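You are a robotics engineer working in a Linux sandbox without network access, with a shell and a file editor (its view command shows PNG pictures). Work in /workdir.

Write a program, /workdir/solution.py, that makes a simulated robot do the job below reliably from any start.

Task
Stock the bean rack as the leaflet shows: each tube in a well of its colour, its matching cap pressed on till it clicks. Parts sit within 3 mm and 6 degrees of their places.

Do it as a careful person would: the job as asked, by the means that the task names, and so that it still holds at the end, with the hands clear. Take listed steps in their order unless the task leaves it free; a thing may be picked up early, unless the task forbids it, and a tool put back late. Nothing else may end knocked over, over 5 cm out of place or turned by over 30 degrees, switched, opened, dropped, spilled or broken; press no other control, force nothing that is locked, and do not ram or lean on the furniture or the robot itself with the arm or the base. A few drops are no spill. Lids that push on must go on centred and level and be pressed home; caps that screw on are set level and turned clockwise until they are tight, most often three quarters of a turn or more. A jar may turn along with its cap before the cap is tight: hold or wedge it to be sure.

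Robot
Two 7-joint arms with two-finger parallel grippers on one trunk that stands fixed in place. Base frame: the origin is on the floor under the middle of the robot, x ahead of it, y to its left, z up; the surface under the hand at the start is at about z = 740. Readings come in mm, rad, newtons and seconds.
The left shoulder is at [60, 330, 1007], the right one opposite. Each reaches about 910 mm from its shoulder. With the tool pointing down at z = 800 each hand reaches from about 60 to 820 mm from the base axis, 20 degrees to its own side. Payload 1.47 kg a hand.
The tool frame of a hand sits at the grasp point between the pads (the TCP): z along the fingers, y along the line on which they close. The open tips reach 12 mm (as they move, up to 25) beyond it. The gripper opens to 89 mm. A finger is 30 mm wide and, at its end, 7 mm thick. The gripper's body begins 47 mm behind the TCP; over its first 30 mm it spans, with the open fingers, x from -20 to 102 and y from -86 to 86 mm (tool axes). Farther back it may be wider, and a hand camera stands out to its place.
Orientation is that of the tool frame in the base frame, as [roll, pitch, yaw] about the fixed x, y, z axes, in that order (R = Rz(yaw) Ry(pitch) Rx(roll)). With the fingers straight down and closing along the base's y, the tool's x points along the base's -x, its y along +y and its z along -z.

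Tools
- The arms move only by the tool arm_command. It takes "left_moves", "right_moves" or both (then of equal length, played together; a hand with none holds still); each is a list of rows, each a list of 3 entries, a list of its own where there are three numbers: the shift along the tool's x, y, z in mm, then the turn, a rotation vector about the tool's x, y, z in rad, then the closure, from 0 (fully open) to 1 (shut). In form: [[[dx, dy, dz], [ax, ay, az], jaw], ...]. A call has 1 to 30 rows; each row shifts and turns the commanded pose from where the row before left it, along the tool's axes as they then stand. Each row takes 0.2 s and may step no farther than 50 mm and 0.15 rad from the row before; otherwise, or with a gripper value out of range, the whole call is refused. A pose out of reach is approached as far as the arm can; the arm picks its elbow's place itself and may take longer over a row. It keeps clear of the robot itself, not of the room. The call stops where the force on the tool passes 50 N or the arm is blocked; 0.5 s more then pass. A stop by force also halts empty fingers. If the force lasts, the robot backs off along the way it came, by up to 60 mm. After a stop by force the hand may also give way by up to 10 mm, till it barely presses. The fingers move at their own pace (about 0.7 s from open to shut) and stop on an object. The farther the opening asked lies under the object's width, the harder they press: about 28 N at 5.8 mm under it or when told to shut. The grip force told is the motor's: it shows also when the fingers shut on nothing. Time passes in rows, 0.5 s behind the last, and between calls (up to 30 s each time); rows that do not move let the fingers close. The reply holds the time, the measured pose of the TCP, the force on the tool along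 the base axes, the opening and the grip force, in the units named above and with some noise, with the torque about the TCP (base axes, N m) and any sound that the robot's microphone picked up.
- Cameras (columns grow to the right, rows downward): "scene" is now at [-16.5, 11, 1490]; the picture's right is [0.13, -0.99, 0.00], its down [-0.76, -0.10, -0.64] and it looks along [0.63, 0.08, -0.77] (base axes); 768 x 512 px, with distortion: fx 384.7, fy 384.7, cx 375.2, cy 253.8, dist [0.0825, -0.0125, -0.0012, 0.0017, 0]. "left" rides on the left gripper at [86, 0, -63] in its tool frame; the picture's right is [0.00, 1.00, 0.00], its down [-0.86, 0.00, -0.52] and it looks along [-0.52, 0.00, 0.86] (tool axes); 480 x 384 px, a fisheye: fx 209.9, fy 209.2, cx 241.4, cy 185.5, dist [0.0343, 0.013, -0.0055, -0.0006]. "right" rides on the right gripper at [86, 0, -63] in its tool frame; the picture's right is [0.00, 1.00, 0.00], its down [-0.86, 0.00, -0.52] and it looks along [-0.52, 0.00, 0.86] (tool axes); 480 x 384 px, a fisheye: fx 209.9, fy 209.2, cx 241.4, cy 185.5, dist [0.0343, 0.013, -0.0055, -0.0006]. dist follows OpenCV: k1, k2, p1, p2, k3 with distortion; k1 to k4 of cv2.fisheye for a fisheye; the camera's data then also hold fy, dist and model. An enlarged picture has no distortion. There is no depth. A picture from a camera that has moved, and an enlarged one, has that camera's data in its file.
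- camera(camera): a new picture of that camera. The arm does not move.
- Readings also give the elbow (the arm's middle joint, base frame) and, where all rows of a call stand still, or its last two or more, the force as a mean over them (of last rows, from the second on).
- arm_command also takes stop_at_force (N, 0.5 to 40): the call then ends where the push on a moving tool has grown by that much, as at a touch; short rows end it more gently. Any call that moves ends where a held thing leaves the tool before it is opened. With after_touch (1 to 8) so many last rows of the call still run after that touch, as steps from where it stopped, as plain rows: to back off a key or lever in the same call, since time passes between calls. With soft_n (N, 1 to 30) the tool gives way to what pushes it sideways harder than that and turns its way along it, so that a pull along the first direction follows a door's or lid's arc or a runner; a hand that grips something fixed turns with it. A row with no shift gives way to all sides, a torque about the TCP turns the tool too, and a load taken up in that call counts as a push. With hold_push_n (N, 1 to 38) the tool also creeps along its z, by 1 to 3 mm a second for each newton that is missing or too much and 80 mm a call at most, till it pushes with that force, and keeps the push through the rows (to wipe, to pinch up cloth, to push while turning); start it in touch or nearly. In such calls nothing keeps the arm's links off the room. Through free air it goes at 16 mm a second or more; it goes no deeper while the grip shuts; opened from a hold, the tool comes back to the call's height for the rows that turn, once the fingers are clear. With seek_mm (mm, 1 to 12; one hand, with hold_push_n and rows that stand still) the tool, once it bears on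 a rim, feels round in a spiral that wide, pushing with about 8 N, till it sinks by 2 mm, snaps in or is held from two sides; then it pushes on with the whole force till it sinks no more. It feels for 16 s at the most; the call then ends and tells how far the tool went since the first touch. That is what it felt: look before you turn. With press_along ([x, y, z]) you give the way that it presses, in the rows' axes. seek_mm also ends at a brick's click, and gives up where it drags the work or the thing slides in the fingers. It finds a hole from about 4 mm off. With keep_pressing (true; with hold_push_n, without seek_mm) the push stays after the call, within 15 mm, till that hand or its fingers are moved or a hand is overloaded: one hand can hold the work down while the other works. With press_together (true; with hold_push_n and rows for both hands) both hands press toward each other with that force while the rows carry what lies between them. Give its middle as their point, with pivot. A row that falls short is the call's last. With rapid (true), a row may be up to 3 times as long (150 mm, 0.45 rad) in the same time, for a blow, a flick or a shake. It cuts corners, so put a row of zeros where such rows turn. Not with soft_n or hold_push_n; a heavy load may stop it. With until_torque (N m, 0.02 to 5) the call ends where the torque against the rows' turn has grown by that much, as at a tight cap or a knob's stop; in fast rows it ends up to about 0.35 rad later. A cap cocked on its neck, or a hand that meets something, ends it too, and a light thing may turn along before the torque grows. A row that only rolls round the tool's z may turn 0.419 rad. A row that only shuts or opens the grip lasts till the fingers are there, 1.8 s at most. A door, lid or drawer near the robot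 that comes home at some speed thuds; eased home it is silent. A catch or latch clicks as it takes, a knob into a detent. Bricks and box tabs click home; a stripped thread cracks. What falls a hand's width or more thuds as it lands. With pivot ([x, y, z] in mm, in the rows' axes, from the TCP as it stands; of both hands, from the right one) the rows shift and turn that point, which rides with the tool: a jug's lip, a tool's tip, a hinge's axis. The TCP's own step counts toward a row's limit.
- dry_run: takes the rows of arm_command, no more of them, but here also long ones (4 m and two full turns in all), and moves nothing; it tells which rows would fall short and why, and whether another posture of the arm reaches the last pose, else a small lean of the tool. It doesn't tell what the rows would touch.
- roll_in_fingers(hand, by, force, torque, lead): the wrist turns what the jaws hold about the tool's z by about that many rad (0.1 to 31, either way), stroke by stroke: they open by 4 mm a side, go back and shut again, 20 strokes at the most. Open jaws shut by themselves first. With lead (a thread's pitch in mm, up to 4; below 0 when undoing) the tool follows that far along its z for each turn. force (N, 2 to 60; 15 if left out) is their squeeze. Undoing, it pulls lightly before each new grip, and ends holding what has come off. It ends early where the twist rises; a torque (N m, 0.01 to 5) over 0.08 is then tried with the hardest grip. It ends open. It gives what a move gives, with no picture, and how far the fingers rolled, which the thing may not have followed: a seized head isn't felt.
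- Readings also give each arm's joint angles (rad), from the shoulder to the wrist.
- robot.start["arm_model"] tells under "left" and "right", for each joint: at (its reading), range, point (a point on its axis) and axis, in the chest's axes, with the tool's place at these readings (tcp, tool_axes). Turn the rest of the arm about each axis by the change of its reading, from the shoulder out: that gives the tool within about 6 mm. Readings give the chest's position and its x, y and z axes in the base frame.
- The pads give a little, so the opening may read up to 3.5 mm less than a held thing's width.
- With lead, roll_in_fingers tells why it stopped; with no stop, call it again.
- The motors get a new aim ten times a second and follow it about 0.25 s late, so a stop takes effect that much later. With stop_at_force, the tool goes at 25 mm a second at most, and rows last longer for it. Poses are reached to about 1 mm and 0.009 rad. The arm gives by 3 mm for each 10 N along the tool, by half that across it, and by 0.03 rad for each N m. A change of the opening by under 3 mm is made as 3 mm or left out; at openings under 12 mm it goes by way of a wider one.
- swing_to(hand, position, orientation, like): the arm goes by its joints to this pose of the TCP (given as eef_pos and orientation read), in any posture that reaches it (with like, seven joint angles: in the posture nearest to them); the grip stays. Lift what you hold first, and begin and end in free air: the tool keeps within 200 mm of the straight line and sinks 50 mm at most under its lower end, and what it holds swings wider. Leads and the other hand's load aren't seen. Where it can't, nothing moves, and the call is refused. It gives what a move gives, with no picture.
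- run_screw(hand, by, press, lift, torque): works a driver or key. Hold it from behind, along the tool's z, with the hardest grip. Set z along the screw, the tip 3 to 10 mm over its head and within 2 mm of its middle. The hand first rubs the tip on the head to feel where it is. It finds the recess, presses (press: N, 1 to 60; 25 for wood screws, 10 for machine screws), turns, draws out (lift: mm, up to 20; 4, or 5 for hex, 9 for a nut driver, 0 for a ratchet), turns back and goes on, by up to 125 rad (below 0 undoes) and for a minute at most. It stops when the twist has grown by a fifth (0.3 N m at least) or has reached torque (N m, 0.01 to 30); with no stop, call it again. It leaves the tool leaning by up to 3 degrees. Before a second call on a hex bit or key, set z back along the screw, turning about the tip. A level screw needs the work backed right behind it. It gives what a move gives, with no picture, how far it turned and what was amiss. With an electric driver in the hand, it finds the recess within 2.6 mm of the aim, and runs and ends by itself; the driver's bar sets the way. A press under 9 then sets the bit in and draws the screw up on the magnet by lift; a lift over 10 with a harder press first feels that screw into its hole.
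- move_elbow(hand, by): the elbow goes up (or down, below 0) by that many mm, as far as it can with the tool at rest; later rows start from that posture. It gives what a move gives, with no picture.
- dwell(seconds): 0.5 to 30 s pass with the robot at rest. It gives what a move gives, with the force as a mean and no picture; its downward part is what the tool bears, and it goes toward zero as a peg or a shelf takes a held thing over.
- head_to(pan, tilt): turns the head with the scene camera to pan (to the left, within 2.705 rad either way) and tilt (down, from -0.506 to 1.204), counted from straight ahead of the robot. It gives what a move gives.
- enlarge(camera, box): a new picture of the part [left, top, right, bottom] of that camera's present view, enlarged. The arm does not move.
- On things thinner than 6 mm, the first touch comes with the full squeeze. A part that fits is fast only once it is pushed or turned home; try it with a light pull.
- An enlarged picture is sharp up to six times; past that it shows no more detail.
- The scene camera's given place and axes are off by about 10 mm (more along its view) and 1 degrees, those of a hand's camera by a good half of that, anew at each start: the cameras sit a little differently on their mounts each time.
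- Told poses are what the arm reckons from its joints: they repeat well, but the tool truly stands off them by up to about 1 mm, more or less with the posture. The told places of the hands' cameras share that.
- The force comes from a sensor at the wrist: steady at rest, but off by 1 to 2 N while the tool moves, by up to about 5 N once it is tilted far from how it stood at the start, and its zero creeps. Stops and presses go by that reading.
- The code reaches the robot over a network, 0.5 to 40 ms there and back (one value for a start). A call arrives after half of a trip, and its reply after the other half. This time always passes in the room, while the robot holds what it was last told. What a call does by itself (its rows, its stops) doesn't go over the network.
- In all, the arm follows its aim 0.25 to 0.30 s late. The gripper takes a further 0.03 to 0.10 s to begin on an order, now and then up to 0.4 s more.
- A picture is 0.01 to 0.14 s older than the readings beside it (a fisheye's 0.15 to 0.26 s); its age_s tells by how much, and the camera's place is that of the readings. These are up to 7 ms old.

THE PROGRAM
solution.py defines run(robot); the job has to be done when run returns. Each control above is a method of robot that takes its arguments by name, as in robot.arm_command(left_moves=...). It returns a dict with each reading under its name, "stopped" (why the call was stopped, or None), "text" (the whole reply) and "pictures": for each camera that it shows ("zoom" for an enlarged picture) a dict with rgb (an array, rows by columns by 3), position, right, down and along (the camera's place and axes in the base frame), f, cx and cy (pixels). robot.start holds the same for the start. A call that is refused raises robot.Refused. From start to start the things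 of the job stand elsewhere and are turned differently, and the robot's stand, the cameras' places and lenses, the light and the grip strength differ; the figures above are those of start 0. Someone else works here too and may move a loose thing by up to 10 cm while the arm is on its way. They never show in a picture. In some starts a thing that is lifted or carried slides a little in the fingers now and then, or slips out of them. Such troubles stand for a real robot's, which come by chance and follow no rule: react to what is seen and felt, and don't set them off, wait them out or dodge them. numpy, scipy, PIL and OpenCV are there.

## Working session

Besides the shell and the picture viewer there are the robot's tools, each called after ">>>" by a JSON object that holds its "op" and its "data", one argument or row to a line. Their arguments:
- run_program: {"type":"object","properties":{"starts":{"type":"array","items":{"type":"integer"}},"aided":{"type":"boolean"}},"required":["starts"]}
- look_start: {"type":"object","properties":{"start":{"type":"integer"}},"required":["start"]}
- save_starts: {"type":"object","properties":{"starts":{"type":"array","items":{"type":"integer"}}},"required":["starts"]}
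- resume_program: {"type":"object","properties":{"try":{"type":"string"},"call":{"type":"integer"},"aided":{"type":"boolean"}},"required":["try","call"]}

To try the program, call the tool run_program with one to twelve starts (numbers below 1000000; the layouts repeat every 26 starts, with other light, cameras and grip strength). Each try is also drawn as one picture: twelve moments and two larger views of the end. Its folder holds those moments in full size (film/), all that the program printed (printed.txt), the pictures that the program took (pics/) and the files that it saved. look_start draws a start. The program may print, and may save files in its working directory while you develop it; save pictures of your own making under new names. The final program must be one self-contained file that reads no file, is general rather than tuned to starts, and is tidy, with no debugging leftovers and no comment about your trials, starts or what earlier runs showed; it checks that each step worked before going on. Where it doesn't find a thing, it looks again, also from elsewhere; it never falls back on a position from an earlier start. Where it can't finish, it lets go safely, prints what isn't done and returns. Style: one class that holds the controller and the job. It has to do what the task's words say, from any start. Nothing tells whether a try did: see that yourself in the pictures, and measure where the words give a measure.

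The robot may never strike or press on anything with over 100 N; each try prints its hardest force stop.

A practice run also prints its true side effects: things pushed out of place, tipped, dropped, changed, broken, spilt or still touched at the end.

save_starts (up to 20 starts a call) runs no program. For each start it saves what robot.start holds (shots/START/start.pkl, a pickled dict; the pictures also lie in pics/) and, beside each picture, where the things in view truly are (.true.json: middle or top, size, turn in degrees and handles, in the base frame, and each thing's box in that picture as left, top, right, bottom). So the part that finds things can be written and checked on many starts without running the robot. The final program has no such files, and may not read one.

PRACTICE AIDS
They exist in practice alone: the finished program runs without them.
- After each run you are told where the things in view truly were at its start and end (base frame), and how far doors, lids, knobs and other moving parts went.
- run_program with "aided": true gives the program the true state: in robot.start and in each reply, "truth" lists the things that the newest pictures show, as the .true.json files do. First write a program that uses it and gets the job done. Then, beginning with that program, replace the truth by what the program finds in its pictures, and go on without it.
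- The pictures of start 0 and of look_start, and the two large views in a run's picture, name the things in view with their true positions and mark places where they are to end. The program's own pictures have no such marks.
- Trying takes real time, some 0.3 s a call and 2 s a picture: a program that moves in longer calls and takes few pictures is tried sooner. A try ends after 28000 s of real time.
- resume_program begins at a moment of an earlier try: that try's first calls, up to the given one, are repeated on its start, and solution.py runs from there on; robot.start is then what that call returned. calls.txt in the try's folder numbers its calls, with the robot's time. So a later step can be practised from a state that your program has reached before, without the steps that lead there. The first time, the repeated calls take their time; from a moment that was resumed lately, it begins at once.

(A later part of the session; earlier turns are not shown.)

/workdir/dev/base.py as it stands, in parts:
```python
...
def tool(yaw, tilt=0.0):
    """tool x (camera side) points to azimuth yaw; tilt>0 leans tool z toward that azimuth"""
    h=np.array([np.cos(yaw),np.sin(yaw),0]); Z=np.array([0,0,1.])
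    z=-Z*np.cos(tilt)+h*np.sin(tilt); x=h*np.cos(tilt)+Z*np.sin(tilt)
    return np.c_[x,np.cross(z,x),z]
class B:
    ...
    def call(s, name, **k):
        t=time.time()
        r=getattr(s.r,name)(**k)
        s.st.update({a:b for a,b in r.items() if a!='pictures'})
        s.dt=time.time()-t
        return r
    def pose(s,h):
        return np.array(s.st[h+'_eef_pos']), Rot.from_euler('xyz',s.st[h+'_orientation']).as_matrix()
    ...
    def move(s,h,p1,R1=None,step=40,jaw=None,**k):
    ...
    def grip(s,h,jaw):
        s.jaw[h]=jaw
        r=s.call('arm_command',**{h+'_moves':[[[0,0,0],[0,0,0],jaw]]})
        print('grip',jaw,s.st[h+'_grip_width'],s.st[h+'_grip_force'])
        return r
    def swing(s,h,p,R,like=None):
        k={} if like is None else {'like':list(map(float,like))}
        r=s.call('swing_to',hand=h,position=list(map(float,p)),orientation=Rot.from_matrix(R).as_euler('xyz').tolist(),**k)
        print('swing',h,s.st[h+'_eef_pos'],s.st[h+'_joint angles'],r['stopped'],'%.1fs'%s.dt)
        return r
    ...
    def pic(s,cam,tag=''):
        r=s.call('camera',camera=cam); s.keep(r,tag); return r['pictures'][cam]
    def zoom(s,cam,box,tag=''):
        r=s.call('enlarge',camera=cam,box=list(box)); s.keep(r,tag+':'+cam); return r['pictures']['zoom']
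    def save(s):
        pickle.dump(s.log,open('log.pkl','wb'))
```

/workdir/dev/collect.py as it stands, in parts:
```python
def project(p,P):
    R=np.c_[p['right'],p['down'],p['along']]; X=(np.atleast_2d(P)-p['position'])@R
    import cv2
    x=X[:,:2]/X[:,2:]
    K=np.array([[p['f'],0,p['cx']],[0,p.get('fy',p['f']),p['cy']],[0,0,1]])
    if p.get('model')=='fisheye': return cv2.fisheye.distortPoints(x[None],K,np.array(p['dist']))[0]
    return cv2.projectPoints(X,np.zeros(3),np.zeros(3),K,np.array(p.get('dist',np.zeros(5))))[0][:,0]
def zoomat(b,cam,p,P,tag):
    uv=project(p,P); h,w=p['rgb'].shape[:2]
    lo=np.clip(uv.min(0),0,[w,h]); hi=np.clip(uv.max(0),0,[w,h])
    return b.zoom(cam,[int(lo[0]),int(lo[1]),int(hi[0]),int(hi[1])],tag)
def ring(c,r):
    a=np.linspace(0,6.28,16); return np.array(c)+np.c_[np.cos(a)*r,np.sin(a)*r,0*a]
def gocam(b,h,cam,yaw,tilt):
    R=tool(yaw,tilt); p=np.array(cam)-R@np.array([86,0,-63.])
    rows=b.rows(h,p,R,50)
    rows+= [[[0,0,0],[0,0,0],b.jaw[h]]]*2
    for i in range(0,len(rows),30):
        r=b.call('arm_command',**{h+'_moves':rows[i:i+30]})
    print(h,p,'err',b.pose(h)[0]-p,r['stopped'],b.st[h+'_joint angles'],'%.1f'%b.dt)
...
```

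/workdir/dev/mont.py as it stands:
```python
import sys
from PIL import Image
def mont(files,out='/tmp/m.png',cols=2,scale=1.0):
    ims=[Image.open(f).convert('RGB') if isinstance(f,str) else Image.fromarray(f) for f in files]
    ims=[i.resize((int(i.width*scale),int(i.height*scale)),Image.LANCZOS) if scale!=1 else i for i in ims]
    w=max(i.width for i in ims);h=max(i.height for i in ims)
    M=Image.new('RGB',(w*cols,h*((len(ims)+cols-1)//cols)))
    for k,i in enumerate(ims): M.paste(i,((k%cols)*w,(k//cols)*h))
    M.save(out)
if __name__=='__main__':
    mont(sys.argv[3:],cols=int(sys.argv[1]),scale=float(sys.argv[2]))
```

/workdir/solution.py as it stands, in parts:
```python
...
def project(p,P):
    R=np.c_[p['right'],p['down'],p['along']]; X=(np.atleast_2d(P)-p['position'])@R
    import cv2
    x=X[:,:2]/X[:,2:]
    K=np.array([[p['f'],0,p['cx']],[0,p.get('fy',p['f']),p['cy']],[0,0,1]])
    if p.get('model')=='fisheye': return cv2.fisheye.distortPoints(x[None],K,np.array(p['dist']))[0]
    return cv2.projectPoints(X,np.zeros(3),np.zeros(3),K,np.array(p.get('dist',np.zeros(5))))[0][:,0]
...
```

View /tmp/m.png

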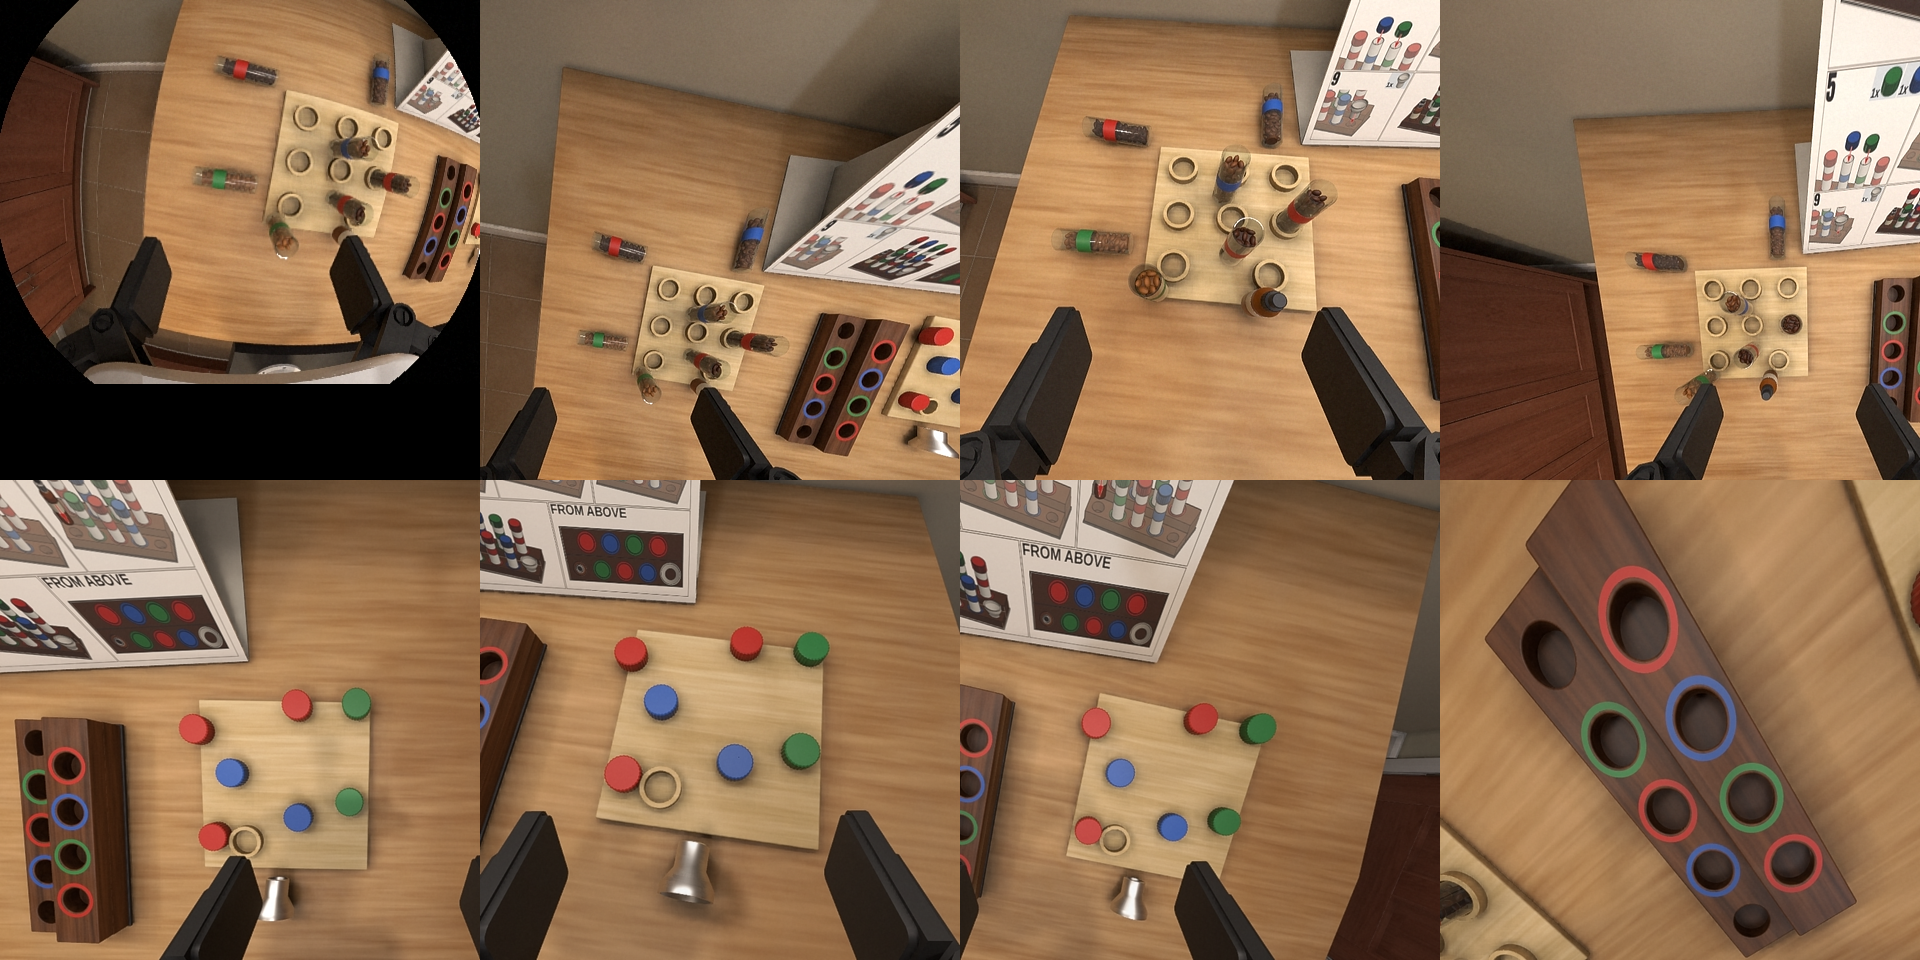

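View /tmp/m2.png

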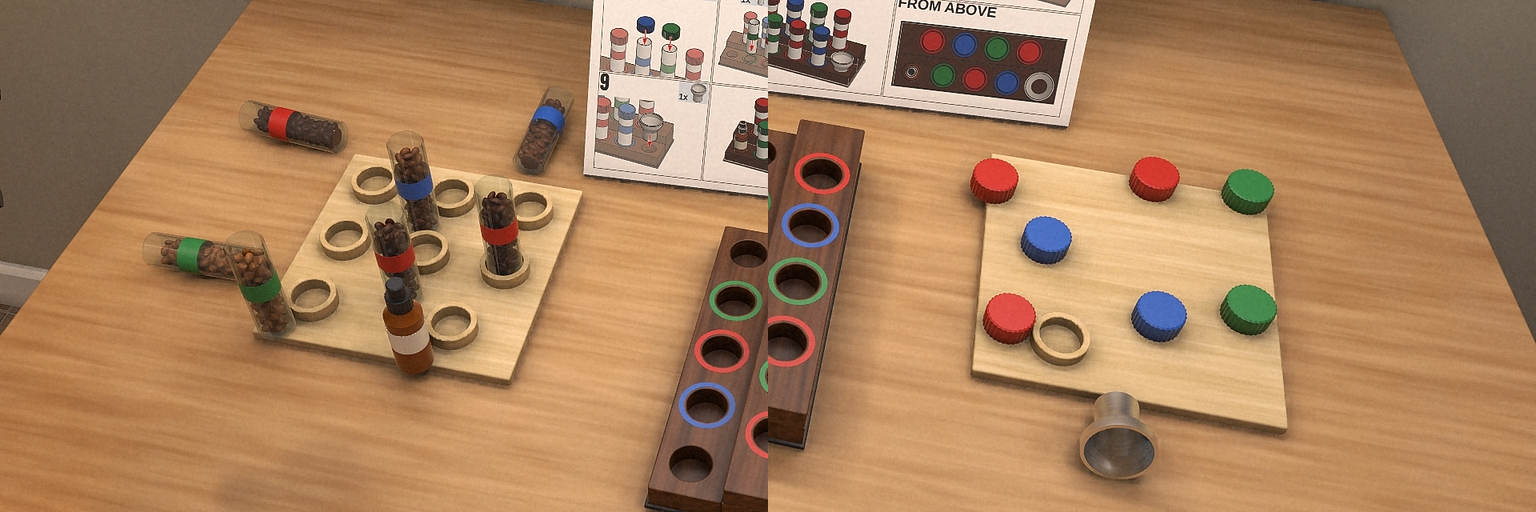

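```bash
cd /workdir; cat > dev/geo.py <<'EOF'
import pickle, numpy as np, cv2, sys
from scipy.spatial.transform import Rotation as Rot
from scipy.optimize import least_squares
from scipy.ndimage import map_coordinates
np.set_printoptions(precision=2,suppress=True,linewidth=160)
def scores(rgb):
    r,g,b=np.moveaxis(rgb.astype(np.float32),2,0)
    return dict(red=(r-g-np.abs(g-b))/(r+20)-0.38, green=(g-np.maximum(r,b))/(g+20)-0.06, blue=(b-np.maximum(r,g))/(b+20)-0.12)
def cam(e,m):
    p=e['pic']; R=np.c_[p['right'],p['down'],p['along']]
    return p['position']+R@m[:3], R@Rot.from_rotvec(m[3:6]/1000).as_matrix(), p['f']*(1+m[6]/1000)
def proj(e,m,P):
    c,R,f=cam(e,m); X=(P-c)@R
    return X[...,:2]/X[...,2:]*f+[e['pic']['cx'],e['pic']['cy']]
def samp(im,uv): return map_coordinates(im,[uv[...,1],uv[...,0]],order=1,cval=np.nan)
COL='red blue green red green red blue'.split()
def model(g,pose,n=48):
    pitch,yu,yl,zu,zl,ro,ri=g
    W=[(pitch*(i-1.5),yu,zu) for i in range(4)]+[(pitch*(i-1),yl,zl) for i in range(3)]
    a=np.arange(n)*2*np.pi/n; D=np.c_[np.cos(a),np.sin(a),0*a]
    R=Rot.from_euler('z',pose[2]/100).as_matrix(); t=np.r_[pose[:2],740]
    P=np.array([[w+r*D for r in (ro,ri)] for w in np.array(W)])
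    N=np.array([[D,-D]]*7)
    return P@R.T+t, N@R.T
def fit(run,truth,free_geo=True,g=np.array([52,27,-27,46,32,21,17.])):
    L=[e for e in pickle.load(open(f'runs/{run}/log.pkl','rb')) if e['cam']=='zoom' and 'rack' in e['tag']]
    for e in L: e['c']=e['tag'].split(':')[1]; e['s']=scores(e['pic']['rgb'])
    cams=['left','right','scene']
    x=np.r_[truth[0],truth[1],np.radians(truth[2])*100,g,np.zeros(21)]
    def M(x,e): i=10+7*cams.index(e['c']); return x[i:i+7]
    # coarse: per-view image shift
    sh={}
    for k,e in enumerate(L):
        P,N=model(x[3:10],x[:3]); uv=proj(e,M(x,e),P.mean(1)); best=None
        S={c:cv2.GaussianBlur((e['s'][c]>0).astype(np.float32),(0,0),2) for c in e['s']}
        gr=np.stack(np.meshgrid(np.arange(-50,51,2),np.arange(-50,51,2)),-1).reshape(-1,2)
        sc=sum(np.nan_to_num(samp(S[COL[i]],uv[i][None]+gr[:,None])).sum(1) for i in range(7))
        sh[k]=gr[sc.argmax()]
    for it,rng in enumerate([8,6,4,3,2,2]):
        obs=[]
        for k,e in enumerate(L):
            P,N=model(x[3:10],x[:3]); uv=proj(e,M(x,e),P); n=proj(e,M(x,e),P+N*.1)-uv
            t=np.roll(uv,-1,2)-np.roll(uv,1,2); nn=np.stack([t[...,1],-t[...,0]],-1); nn/=np.linalg.norm(nn,axis=-1,keepdims=True); nn*=np.sign((nn*n).sum(-1))[...,None]
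            if it==0: uv=uv+sh[k]
            d=np.arange(-rng-1,rng+1.01,.25)
            pr=np.array([samp(e['s'][COL[i]],uv[i][...,None,:]+nn[i][...,None,:]*d[:,None]) for i in range(7)])
            gd=np.nan_to_num(pr[...,:-8]-pr[...,8:]); j=gd.argmax(-1); ok=(gd.max(-1)>0.12)&(j>0)&(j<gd.shape[-1]-1)
            w=np.clip(gd-0.6*gd.max(-1,keepdims=True),0,None)*(np.abs(np.arange(gd.shape[-1])-j[...,None])<8)
            off=(w*d[4:-4]).sum(-1)/(w.sum(-1)+1e-9)
            obs.append((ok,uv+nn*off[...,None],nn))
        def res(x,split=False):
            P,N=model(x[3:10],x[:3])
            r=[((proj(e,M(x,e),P)-o[1])*o[2]).sum(-1)[o[0]] for e,o in zip(L,obs)]
            if split: return r
            pri=x[10:]/np.tile([5,5,5,10,10,10,3],3)
            return np.concatenate(r+[pri*3,(x[3:10]-g)*(0 if free_geo else 1e2),[(x[4]+x[5])*100,(x[6]-46)*100]])
        x=least_squares(res,x,loss='soft_l1',f_scale=1).x
    print(run,'pose',x[:2],np.degrees(x[2]/100),'geo',x[3:10]); print(x[10:].reshape(3,7))
    print('rms',[round(float(np.median(np.abs(r))),2) for r in res(x,True)],[len(r) for r in res(x,True)])
    return x
if __name__=='__main__':
    for run,t in [('005_start0',(549,35,172)),('005_start6',(551,62,179))]:
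        x=fit(run,t); np.save(f'/tmp/{run}.npy',x)
EOF
python3 dev/geo.py
```

```text
005_start0 pose [548.24  34.83] 171.4874435762176 geo [ 53.88  27.96 -27.96  45.98  27.73  21.84  16.94]
[[  5.26  -1.08  -1.33  10.99  -0.9   -3.38  -0.85]
 [  0.58  -2.3   13.15  -3.32   0.65   2.    -3.92]
 [  1.41  -3.34  -6.92  -5.87 -11.64   9.84  -0.64]]
rms [0.2, 0.3, 0.24, 0.25, 0.21, 0.57, 0.64, 0.36, 0.34] [642, 653, 659, 655, 661, 660, 643, 635, 650]
005_start6 pose [551.06  62.35] 179.14771539522536 geo [ 53.97  28.   -28.    46.    27.82  21.88  16.97]
[[ -3.83  -1.1    7.    -3.24  -5.16  -3.54  10.18]
 [  0.63   2.1   -0.32  11.13   0.01   2.84   1.07]
 [ 10.42  -2.95   0.49   3.06   5.14 -11.12   0.14]]
rms [0.21, 0.28, 0.39, 0.65, 0.27, 0.3, 0.39, 0.26, 0.3] [636, 644, 645, 651, 654, 652, 650, 638, 650]
```

```bash
cd /workdir; sed -n '1,/^def run/p' dev/collect.py | head -n -1 > dev/help.py; cat > dev/t2.py <<'EOF'
import sys
def run(robot):
    sys.stdout=open('out.txt','w',buffering=1)
    b=B(robot)
    park={'left':([330,520,1030],0.6),'right':([330,-520,1030],-0.6)}
    for h in park:
        b.swing(h,park[h][0],tool(park[h][1]),like=[-0.6,-0.5,0,2.3,0,1.3,0])
    # close views
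    def close(h,cam,yaw,tilt,c,r,tag):
        gocam(b,h,cam,yaw,np.radians(tilt)); b.call('dwell',seconds=0.5)
        p=b.pic(h,tag); zoomat(b,h,p,ring(c,r),tag); return p
    if abs(robot.start['left_eef_pos'][0]-360.5)<1:
        p=close('left',[431,387,960],0,15,[431,423,755],55,'tube_lying')
        zoomat(b,'left',p,ring([432,351,755],55),'mister_lying')
        b.move('left',[400,300,1000],tool(0))
        # precision of small moves
        tgt=np.array([450,100,950.])
        for i in range(4): b.move('left',tgt,tool(0))
        for i in range(2):
            b.call('arm_command',left_moves=[[[0,0,0],[0,0,0],0]]); print(b.st['left_eef_pos'],b.st['left_orientation'])
        for d in ([.3,0,0],[.3,0,0],[.3,0,0],[-.3,0,0],[-.3,0,0],[-.3,0,0],[0,.5,0],[0,.5,0],[0,-.5,0],[0,-.5,0],[0,0,.5],[0,0,.5],[0,0,-.5],[0,0,-.5]):
            b.call('arm_command',left_moves=[[d,[0,0,0],0]]); print(d,b.st['left_eef_pos'],b.st['left_orientation'])
        b.call('dwell',seconds=2); print(b.st['left_eef_pos'],b.st['left_orientation'])
        b.move('left',park['left'][0],tool(0.6))
        close('right',[480,-263,900],-0.2,60,[586,-263,773],45,'funnel_up')
        close('right',[440,-332,880],-0.0,60,[540,-332,758],30,'cap')
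    else:
        p=close('right',[466,-200,940],0.3,15,[466,-200,760],40,'funnel_lying')
        b.move('right',[300,-400,1000],tool(0))
        # gripper seen from the other hand and from the head
        b.move('left',[450,150,1000],tool(0))
        R=Rot.from_euler('z',np.pi/2).as_matrix()@tool(0,np.radians(55))
        b.move('right',np.array([450,-250,1050])-R@np.array([86,0,-63.]),R)
        for yaw in (0,np.pi/2):
            b.move('left',[450,150,1000],tool(yaw))
            for j in (0,0.6):
                b.grip('left',j)
                p=b.pic('right',f'grip{yaw:.0f}_{j}')
                zoomat(b,'right',p,np.array([[450+a,150,z] for a in (-130,130) for z in (960,1270)]),f'grip{yaw:.0f}_{j}')
                zoomat(b,'right',p,np.array([[450+a,150,z] for a in (-65,65) for z in (965,1095)]),f'fing{yaw:.0f}_{j}')
    b.save()
EOF
cat dev/base.py dev/help.py dev/t2.py > solution.py
```

```text
(no output)
```

>>> {"op": "run_program", "data": {
  "starts": [0,6]
}}

```text
start 0: the program ran to its end; ended at 43 s after 38 calls; force stops 0; side effects: none; picture: runs/006_start0/film.png
truly, at the start (base frame, mm): tube rack middle [549.0, 35.0, 763.0], turned 172.0 degrees; bean tube middle [760.0, 223.0, 785.0], turned -68.0 degrees; bean tube middle [729.0, 490.0, 755.0], turned -5.0 degrees; bean tube middle [499.0, 227.0, 799.0], turned -24.0 degrees; bean tube middle [661.0, 413.0, 799.0], turned -13.0 degrees; bean tube middle [431.0, 423.0, 755.0], turned -96.0 degrees; bean tube middle [563.0, 158.0, 755.0], turned -2.0 degrees; bean tube middle [714.0, 290.0, 799.0], turned -14.0 degrees; dosing funnel middle [586.0, -263.0, 773.0], turned -23.0 degrees; bean mister middle [432.0, 351.0, 755.0], turned 84.0 degrees;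 tube cap middle [513.0, -180.0, 758.0], turned -159.0 degrees; tube cap middle [573.0, -193.0, 758.0], turned 180.0 degrees; tube cap middle [609.0, -376.0, 756.0], turned 96.0 degrees; tube cap middle [540.0, -332.0, 758.0], turned -90.0 degrees; tube cap middle [680.0, -332.0, 758.0], turned -90.0 degrees; tube cap middle [693.0, -205.0, 758.0], turned 88.0 degrees
truly, at the end (base frame, mm): tube rack middle [549.0, 35.0, 763.0], turned 172.0 degrees; bean tube middle [760.0, 223.0, 785.0], turned -68.0 degrees; bean tube middle [729.0, 490.0, 755.0], turned -5.0 degrees; bean tube middle [499.0, 227.0, 799.0], turned -24.0 degrees; bean tube middle [661.0, 413.0, 799.0], turned -13.0 degrees; bean tube middle [431.0, 423.0, 755.0], turned -96.0 degrees; bean tube middle [563.0, 158.0, 755.0], turned -2.0 degrees; bean tube middle [714.0, 290.0, 799.0], turned -14.0 degrees; dosing funnel middle [586.0, -263.0, 773.0], turned -23.0 degrees; bean mister middle [432.0, 351.0, 755.0], turned 84.0 degrees; tube cap middle [513.0, -180.0, 758.0], turned -159.0 degrees; tube cap middle [573.0, -193.0, 758.0], turned 180.0 degrees; tube cap middle [609.0, -376.0, 756.0], turned 96.0 degrees; tube cap middle [540.0, -332.0, 758.0], turned -90.0 degrees; tube cap middle [680.0, -332.0, 758.0], turned -90.0 degrees; tube cap middle [693.0, -205.0, 758.0], turned 88.0 degrees

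start 6: the program crashed; ended at 21 s after 14 calls; force stops 0; side effects: none; picture: runs/006_start6/film.png
truly, at the start (base frame, mm): tube rack middle [551.0, 62.0, 763.0], turned 179.0 degrees; bean tube middle [736.0, 535.0, 755.0], turned -6.0 degrees; bean tube middle [784.0, 305.0, 755.0], turned -91.0 degrees; bean tube middle [509.0, 450.0, 799.0], turned -34.0 degrees; bean tube middle [562.0, 359.0, 799.0], turned -60.0 degrees; bean tube middle [563.0, 539.0, 755.0], turned 1.0 degrees; bean tube middle [610.0, 287.0, 799.0], turned 27.0 degrees; bean tube middle [643.0, 373.0, 799.0], turned 86.0 degrees; dosing funnel middle [466.0, -200.0, 760.0], turned 81.0 degrees; bean mister middle [502.0, 329.0, 796.0], turned -27.0 degrees; tube cap middle [711.0, -229.0, 758.0], turned -14.0 degrees; tube cap middle [627.0, -146.0, 758.0], turned 171.0 degrees; tube cap middle [593.0, -295.0, 758.0], turned -101.0 degrees; tube cap middle [545.0, -122.0, 758.0], turned 13.0 degrees; tube cap middle [714.0, -302.0, 758.0], turned -85.0 degrees; tube cap middle [680.0, -103.0, 758.0], turned 6.0 degrees
truly, at the end (base frame, mm): tube rack middle [551.0, 62.0, 763.0], turned 179.0 degrees; bean tube middle [736.0, 535.0, 755.0], turned -6.0 degrees; bean tube middle [784.0, 305.0, 755.0], turned -91.0 degrees; bean tube middle [509.0, 450.0, 799.0], turned -34.0 degrees; bean tube middle [562.0, 359.0, 799.0], turned -60.0 degrees; bean tube middle [563.0, 539.0, 755.0], turned 1.0 degrees; bean tube middle [610.0, 287.0, 799.0], turned 27.0 degrees; bean tube middle [643.0, 373.0, 799.0], turned 86.0 degrees; dosing funnel middle [466.0, -200.0, 760.0], turned 81.0 degrees; bean mister middle [502.0, 329.0, 796.0], turned -27.0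 degrees; tube cap middle [711.0, -229.0, 758.0], turned -14.0 degrees; tube cap middle [627.0, -146.0, 758.0], turned 171.0 degrees; tube cap middle [593.0, -295.0, 758.0], turned -101.0 degrees; tube cap middle [545.0, -122.0, 758.0], turned 13.0 degrees; tube cap middle [714.0, -302.0, 758.0], turned -85.0 degrees; tube cap middle [680.0, -103.0, 758.0], turned 6.0 degrees
Traceback (most recent call last):
  File "solution.py", line 119, in run
    zoomat(b,'right',p,np.array([[450+a,150,z] for a in (-65,65) for z in (965,1095)]),f'fing{yaw:.0f}_{j}')
    ~~~~~~^^^^^^^^^^^^^^^^^^^^^^^^^^^^^^^^^^^^^^^^^^^^^^^^^^^^^^^^^^^^^^^^^^^^^^^^^^^^^^^^^^^^^^^^^^^^^^^^^^
  File "solution.py", line 70, in zoomat
    return b.zoom(cam,[int(lo[0]),int(lo[1]),int(hi[0]),int(hi[1])],tag)
           ~~~~~~^^^^^^^^^^^^^^^^^^^^^^^^^^^^^^^^^^^^^^^^^^^^^^^^^^^^^^^
  File "solution.py", line 57, in zoom
    r=s.call('enlarge',camera=cam,box=list(box)); s.keep(r,tag+':'+cam); return r['pictures']['zoom']
  File "solution.py", line 15, in call
    r=getattr(s.r,name)(**k)
Refused: the box must be [left, top, right, bottom]
```

```bash
cd /workdir; cat runs/006_start0/out.txt | cut -c1-150;  cat runs/006_start6/out.txt | cut -c1-150
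```

```text
swing left [329.8, 520.0, 1030.0] [-0.62, -0.515, 0.007, 2.34, 0.002, 1.309, -0.016] None 2.5s
swing right [330.0, -520.1, 1029.7] [-0.581, -0.506, -0.026, 2.334, -0.012, 1.318, -0.003] None 2.5s
left [364.236 387.    876.888] err [-0.236 -0.3    0.512] None [-0.264, -0.621, 0.072, 2.944, 0.173, 0.574, -0.326] 1.6
move left [ 400.  300. 1000.] err [ 0.4 -0.3  0.3] [ 0.002 -0.009  0.005] None 1.0s F [-0.1, 0.2, 0.0] w 88.8 []
move left [450. 100. 950.] err [-1.2  0.7 -0.7] [-0.004  0.002  0.   ] None 1.8s F [0.0, 0.0, -0.1] w 88.8 []
move left [450. 100. 950.] err [-0.1 -0.5  0.5] [ 0.007  0.003 -0.   ] None 1.4s F [0.0, 0.0, -0.3] w 88.8 []
move left [450. 100. 950.] err [ 0.1 -0.5 -0.7] [-0.002  0.002  0.   ] None 0.6s F [-0.1, 0.0, -0.1] w 88.8 []
move left [450. 100. 950.] err [0.1 1.3 0.5] [-0.002  0.002  0.   ] None 0.6s F [-0.1, 0.0, -0.2] w 88.8 []
[450.0, 101.0, 950.4] [3.14, 0.002, 0.0]
[450.0, 101.1, 950.4] [3.14, 0.002, 0.0]
[0.3, 0, 0] [450.0, 101.0, 950.4] [3.14, 0.002, 0.0]
[0.3, 0, 0] [451.2, 101.2, 950.6] [3.14, 0.002, 0.0]
[0.3, 0, 0] [451.1, 101.1, 950.6] [3.14, 0.002, 0.0]
[-0.3, 0, 0] [451.1, 101.1, 950.6] [3.14, 0.002, 0.0]
[-0.3, 0, 0] [451.1, 101.1, 950.6] [3.14, 0.002, 0.0]
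[-0.3, 0, 0] [449.8, 100.7, 950.5] [3.14, 0.002, 0.0]
[0, 0.5, 0] [450.0, 99.6, 950.6] [3.14, 0.002, 0.0]
[0, 0.5, 0] [450.1, 99.8, 950.6] [3.14, 0.002, 0.0]
[0, -0.5, 0] [450.1, 99.8, 950.6] [3.14, 0.002, 0.0]
[0, -0.5, 0] [450.1, 99.8, 950.6] [3.14, 0.002, 0.0]
[0, 0, 0.5] [450.1, 99.8, 950.6] [3.14, 0.002, 0.0]
[0, 0, 0.5] [449.9, 101.2, 949.4] [3.14, 0.002, 0.0]
[0, 0, -0.5] [449.9, 101.1, 949.4] [3.14, 0.002, 0.0]
[0, 0, -0.5] [449.9, 101.0, 950.6] [3.14, 0.002, 0.0]
[449.9, 101.0, 950.6] [3.14, 0.002, 0.0]
move left [ 330.  520. 1030.] err [ 1.7 -0.8 -0.8] [-0.002 -0.004 -0.002] None 2.8s F [-0.2, 0.0, -0.1] w 88.8 []
right [ 491.329 -265.297  794.022] err [ 0.871 -1.403 -0.022] None [0.077, 0.744, 0.398, 2.695, 0.639, -1.408, -0.073] 2.4
right [ 451.56  -332.     774.022] err [0.54  0.    0.078] None [-0.112, 0.836, 0.091, 2.855, -0.009, -1.592, -0.086] 1.0
swing left [329.7, 520.6, 1030.1] [-0.567, -0.51, -0.038, 2.335, -0.021, 1.314, 0.005] None 2.8s
swing right [329.6, -520.3, 1030.5] [-0.579, -0.51, -0.03, 2.335, -0.01, 1.316, -0.005] None 2.5s
right [ 402.218 -219.73   856.888] err [-0.518  0.13  -1.688] None [0.007, -0.347, 0.354, 2.819, 0.26, 0.405, -0.166] 2.0
move right [ 300. -400. 1000.] err [ 0.2 -0.9 -0.4] [ 0.004 -0.004  0.002] None 1.3s F [-0.3, 0.2, -0.4] w 88.8 []
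move left [ 450.  150. 1000.] err [ 0.3 -1.6  0.2] [0.002 0.002 0.002] None 2.2s F [0.3, -0.1, 0.0] w 88.8 []
move right [ 450.    -247.721  943.418] err [0.8   0.621 0.482] [ 0.003 -0.003  0.003] None 2.3s F [1.3, -0.4, 0.2] w 88.8 []
move left [ 450.  150. 1000.] err [0.  0.1 0.2] [-0.004  0.002  0.001] None 0.8s F [0.0, 0.2, 0.0] w 88.8 []
grip 0 88.8 0.0
```

```bash
cd /workdir; ls runs/006_start0/pics/*zoom.png runs/006_start6/pics/*zoom.png; python3 dev/mont.py 3 1 $(ls runs/006_start0/pics/*zoom.png) $(ls runs/006_start6/pics/*zoom.png | head -1)
```

```text
runs/006_start0/pics/007_zoom.png
runs/006_start0/pics/008_zoom.png
runs/006_start0/pics/040_zoom.png
runs/006_start0/pics/044_zoom.png
runs/006_start6/pics/007_zoom.png
runs/006_start6/pics/016_zoom.png
```

View /tmp/m.png

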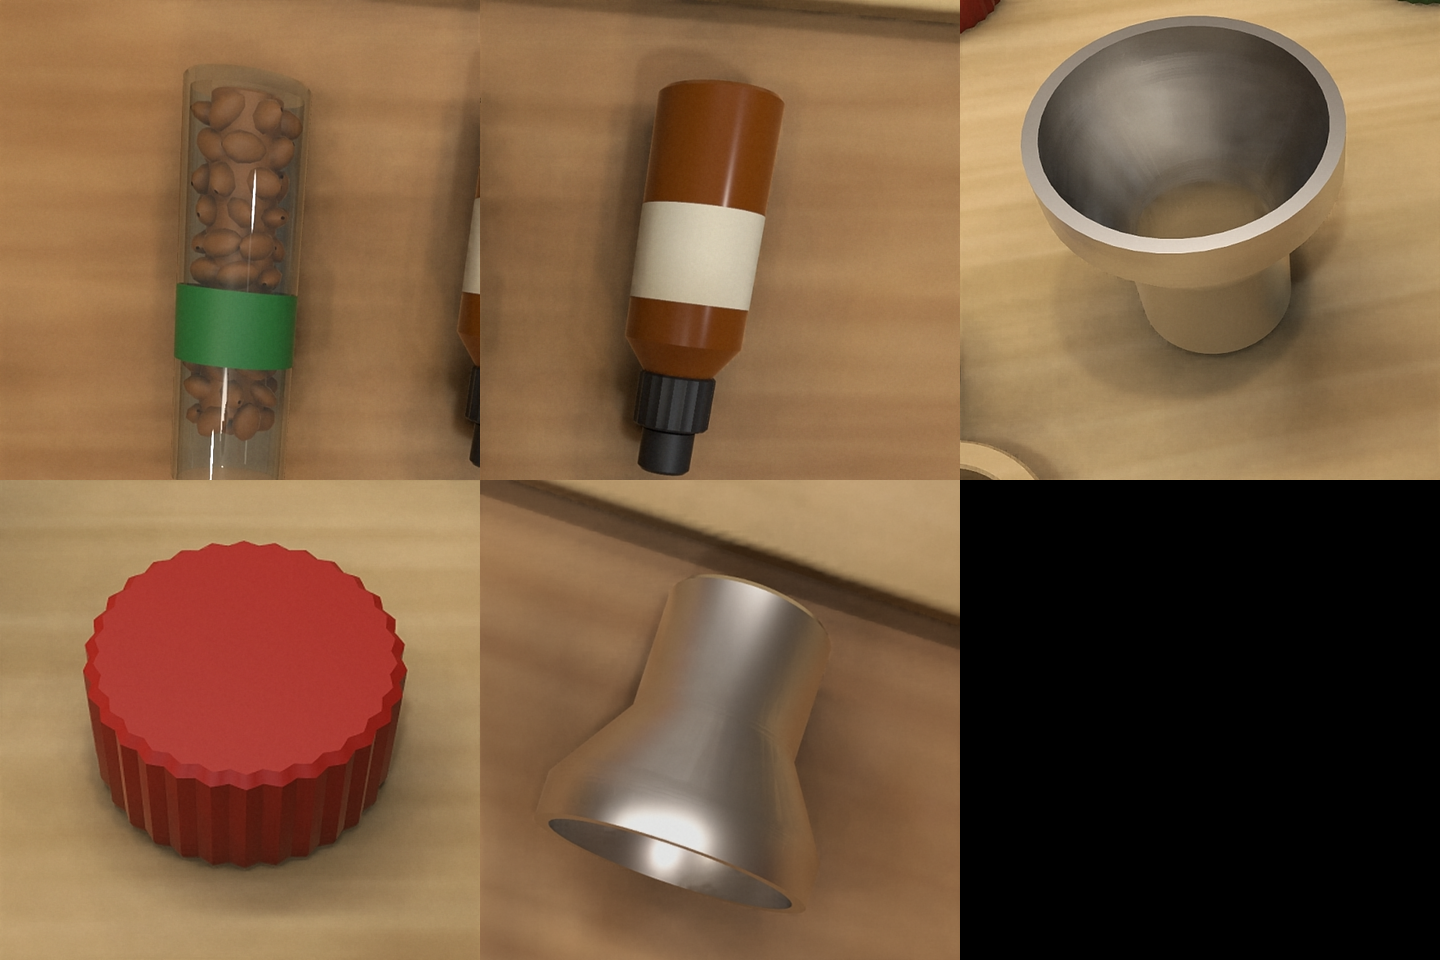

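```bash
cd /workdir; cat > dev/prof.py <<'EOF'
import sys; sys.path.insert(0,'dev')
from geo import *
from mont import mont
L=[e for e in pickle.load(open('runs/006_start0/log.pkl','rb')) if e['cam']=='zoom']
x=np.load('/tmp/005_start0.npy'); M={'left':x[10:17],'right':x[17:24]}
def draw(e,m,base,axis,prof,S=2):
    im=cv2.resize(e['pic']['rgb'],None,fx=S,fy=S,interpolation=cv2.INTER_CUBIC)
    axis=np.array(axis,float); axis/=np.linalg.norm(axis)
    u=np.cross(axis,[.3,.5,.7]); u/=np.linalg.norm(u); v=np.cross(axis,u); a=np.linspace(0,2*np.pi,60)
    for s,r in prof:
        uv=(proj(e,m,np.array(base)+axis*s+r*(np.outer(np.cos(a),u)+np.outer(np.sin(a),v)))+.5)*S-.5
        for p in uv: cv2.circle(im,tuple(np.round(p).astype(int)),1,(0,255,255),-1)
    return im
def ax(yaw): return np.array([np.sin(np.radians(yaw)),-np.cos(np.radians(yaw)),0])
a=ax(-96); a2=np.array([-np.cos(np.radians(6)),-np.sin(np.radians(6))*-1,0])
print(a)
a=np.array([-.9994,.035,0]); b=np.array([-.9945,.1045,0])
ims=[draw(L[0],M['left'],np.array([431,423,755])-49*a,a,[(0,15),(49,15.3),(67,15.3),(80,12),(98,15)]),
draw(L[1],M['left'],np.array([432,351,755])-46*b,b,[(0,15),(24,15.1),(47,15.1),(58,15),(66,9.5),(80,9.5),(92,6.5)]),
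draw(L[2],M['right'],[586,-263,750],[0,0,1],[(0,15),(38,25),(46,25),(46,22.5)]),
draw(L[3],M['right'],[540,-332,750],[0,0,1],[(0,17.6),(16,17.6),(17,16.8)])]
mont(ims,scale=.8)
EOF
python3 dev/prof.py
```

```text
[-0.99  0.1   0.  ]
```

View /tmp/m.png

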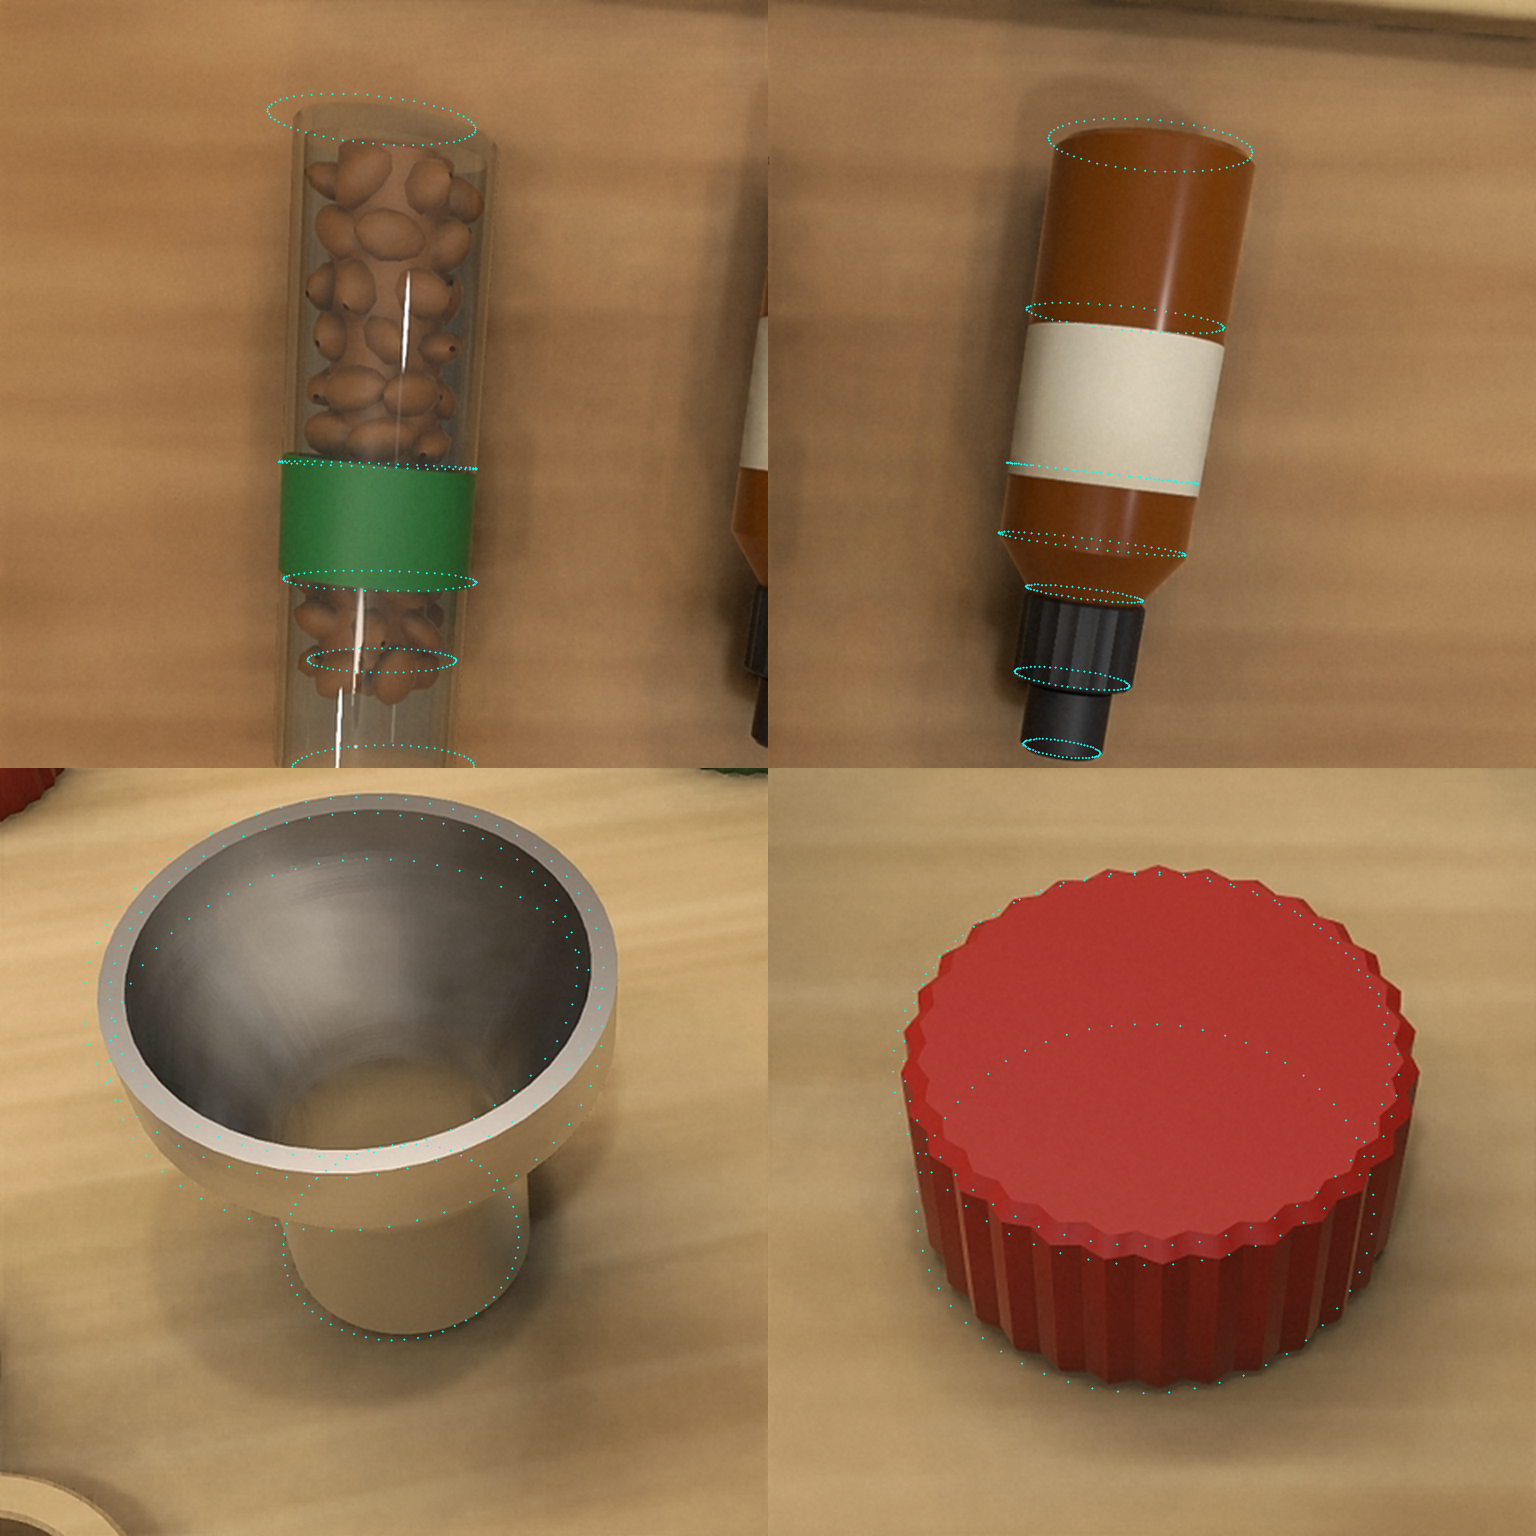

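```bash
cd /workdir; cat > dev/collect2.py <<'EOF'
import sys
def lookpose(cam,target,yaw,up=16):
    R0=tool(yaw); d0=R0@np.array([-np.sin(np.radians(up)),0,np.cos(np.radians(up))])
    d=np.array(target,float)-cam; d/=np.linalg.norm(d)
    w=np.cross(d0,d); w=w/np.linalg.norm(w)*np.arccos(d0@d)
    R=Rot.from_rotvec(w).as_matrix()@R0
    return np.array(cam)-R@np.array([86,0,-63.]),R
def go(b,h,p,R):
    rows=b.rows(h,p,R,50)+[[[0,0,0],[0,0,0],b.jaw[h]]]*2
    for i in range(0,len(rows),30):
        r=b.call('arm_command',**{h+'_moves':rows[i:i+30]})
    print(h,p,'err',b.pose(h)[0]-p,r['stopped'],b.st[h+'_joint angles'],'%.1f'%b.dt)
def zoom2(b,h,P,tag,scene=None):
    import cv2
    p=dict(b.r.start['pictures'][h]) if scene is None else scene
    if scene is None:
        t,R=b.pose(h); p['position']=t+R@np.array([86,0,-63.]); p['right']=R[:,1]; p['down']=R@np.array([-.857,0,-.515]); p['along']=R@np.array([-.515,0,.857])
    Rc=np.c_[p['right'],p['down'],p['along']]; X=(P-p['position'])@Rc; x=X[:,:2]/X[:,2:]
    lo,hi=np.clip(x.min(0),-1.2,1.2),np.clip(x.max(0),-1.2,1.2); g=np.stack(np.meshgrid(*np.linspace(lo,hi,9).T),-1)
    uv=project(p,np.c_[g.reshape(-1,2),np.ones(81)]@Rc.T+p['position']).reshape(9,9,2)
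    H,W=p['rgb'].shape[:2]
    box=np.clip([uv[:,0,0].max(),uv[0,:,1].max(),uv[:,-1,0].min(),uv[-1,:,1].min()],0,[W,H,W,H])
    return b.zoom(h,[float(a) for a in box],tag)
def run(robot):
    sys.stdout=open('out.txt','w',buffering=1)
    b=B(robot)
    T={}
    for t in robot.start['truth']: T.setdefault(t['name'],[]).append(t['centre'])
    rack=np.array(T['tube rack'][0])
    park={'left':([330,520,1030],0.6),'right':([330,-520,1030],-0.6)}
    for h in park:
        b.swing(h,park[h][0],tool(park[h][1]),like=[-0.6,-0.5,0,2.3,0,1.3,0])
    b.call('dwell',seconds=0.5)
    p=b.pic('scene','scene')
    zones={'left':np.mean(T['bean tube'],0),'right':np.mean(T['tube cap'],0)}
    for k in zones: zones[k][2]=775
    zoom2(b,'scene',ring(rack,170),'scene_rack',p)
    zoom2(b,'scene',ring(zones['left'],300),'scene_left',p)
    zoom2(b,'scene',ring(zones['right'],280),'scene_right',p)
    for h,s in (('left',1),('right',-1)):
        z=zones[h]
        for i,(dx,dy) in enumerate([(-60,250),(-110,-230)]):
            cam=np.array([min(z[0]+dx,620),z[1]+dy*s,1100])
            yaw=np.arctan2(cam[1]-330*s,cam[0]-60)*0.7
            go(b,h,*lookpose(cam,z,yaw))
            zoom2(b,h,ring(z,240 if h=='left' else 220),f'zone_{h}_{i}')
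        az=np.arctan2(rack[1]-330*s,rack[0]-60)
        for i,(dyaw,off) in enumerate([(1.2*s,(-60,130,290)),(0,(-130,0,190)),(-1.2*s,(-90,-110,260)),(0,(-60,140,340))]):
            cam=rack+np.array(off)*[1,s,1]
            go(b,h,*lookpose(cam,rack,az+dyaw))
            zoom2(b,h,ring(rack,125),f'rack_{h}_{i}')
        go(b,h,np.array(park[h][0]),tool(park[h][1]))
    if abs(robot.start['left_eef_pos'][0]-384.2)<1:
        b.move('right',[300,-400,1050],tool(0))
        b.move('left',[450,150,1000],tool(0))
        p,R=lookpose(np.array([450,-300,1060]),[450,150,1060],np.pi/2,25)
        b.swing('right',p,R,like=[-1,0.3,0,2,1.5,1.5,0])
        for yaw in (0,np.pi/2):
            b.move('left',[450,150,1000],tool(yaw))
            for j in (0,0.6):
                b.grip('left',j); b.call('dwell',seconds=.5)
                if j==0: zoom2(b,'right',np.array([[450+a,150,z] for a in (-150,150) for z in (965,1330)]),f'grip{yaw:.0f}_{j}')
                zoom2(b,'right',np.array([[450+a,150,z] for a in (-85,85) for z in (965,1130)]),f'fing{yaw:.0f}_{j}')
    b.save()
EOF
cat dev/base.py dev/help.py dev/collect2.py > solution.py
```

```text
(no output)
```

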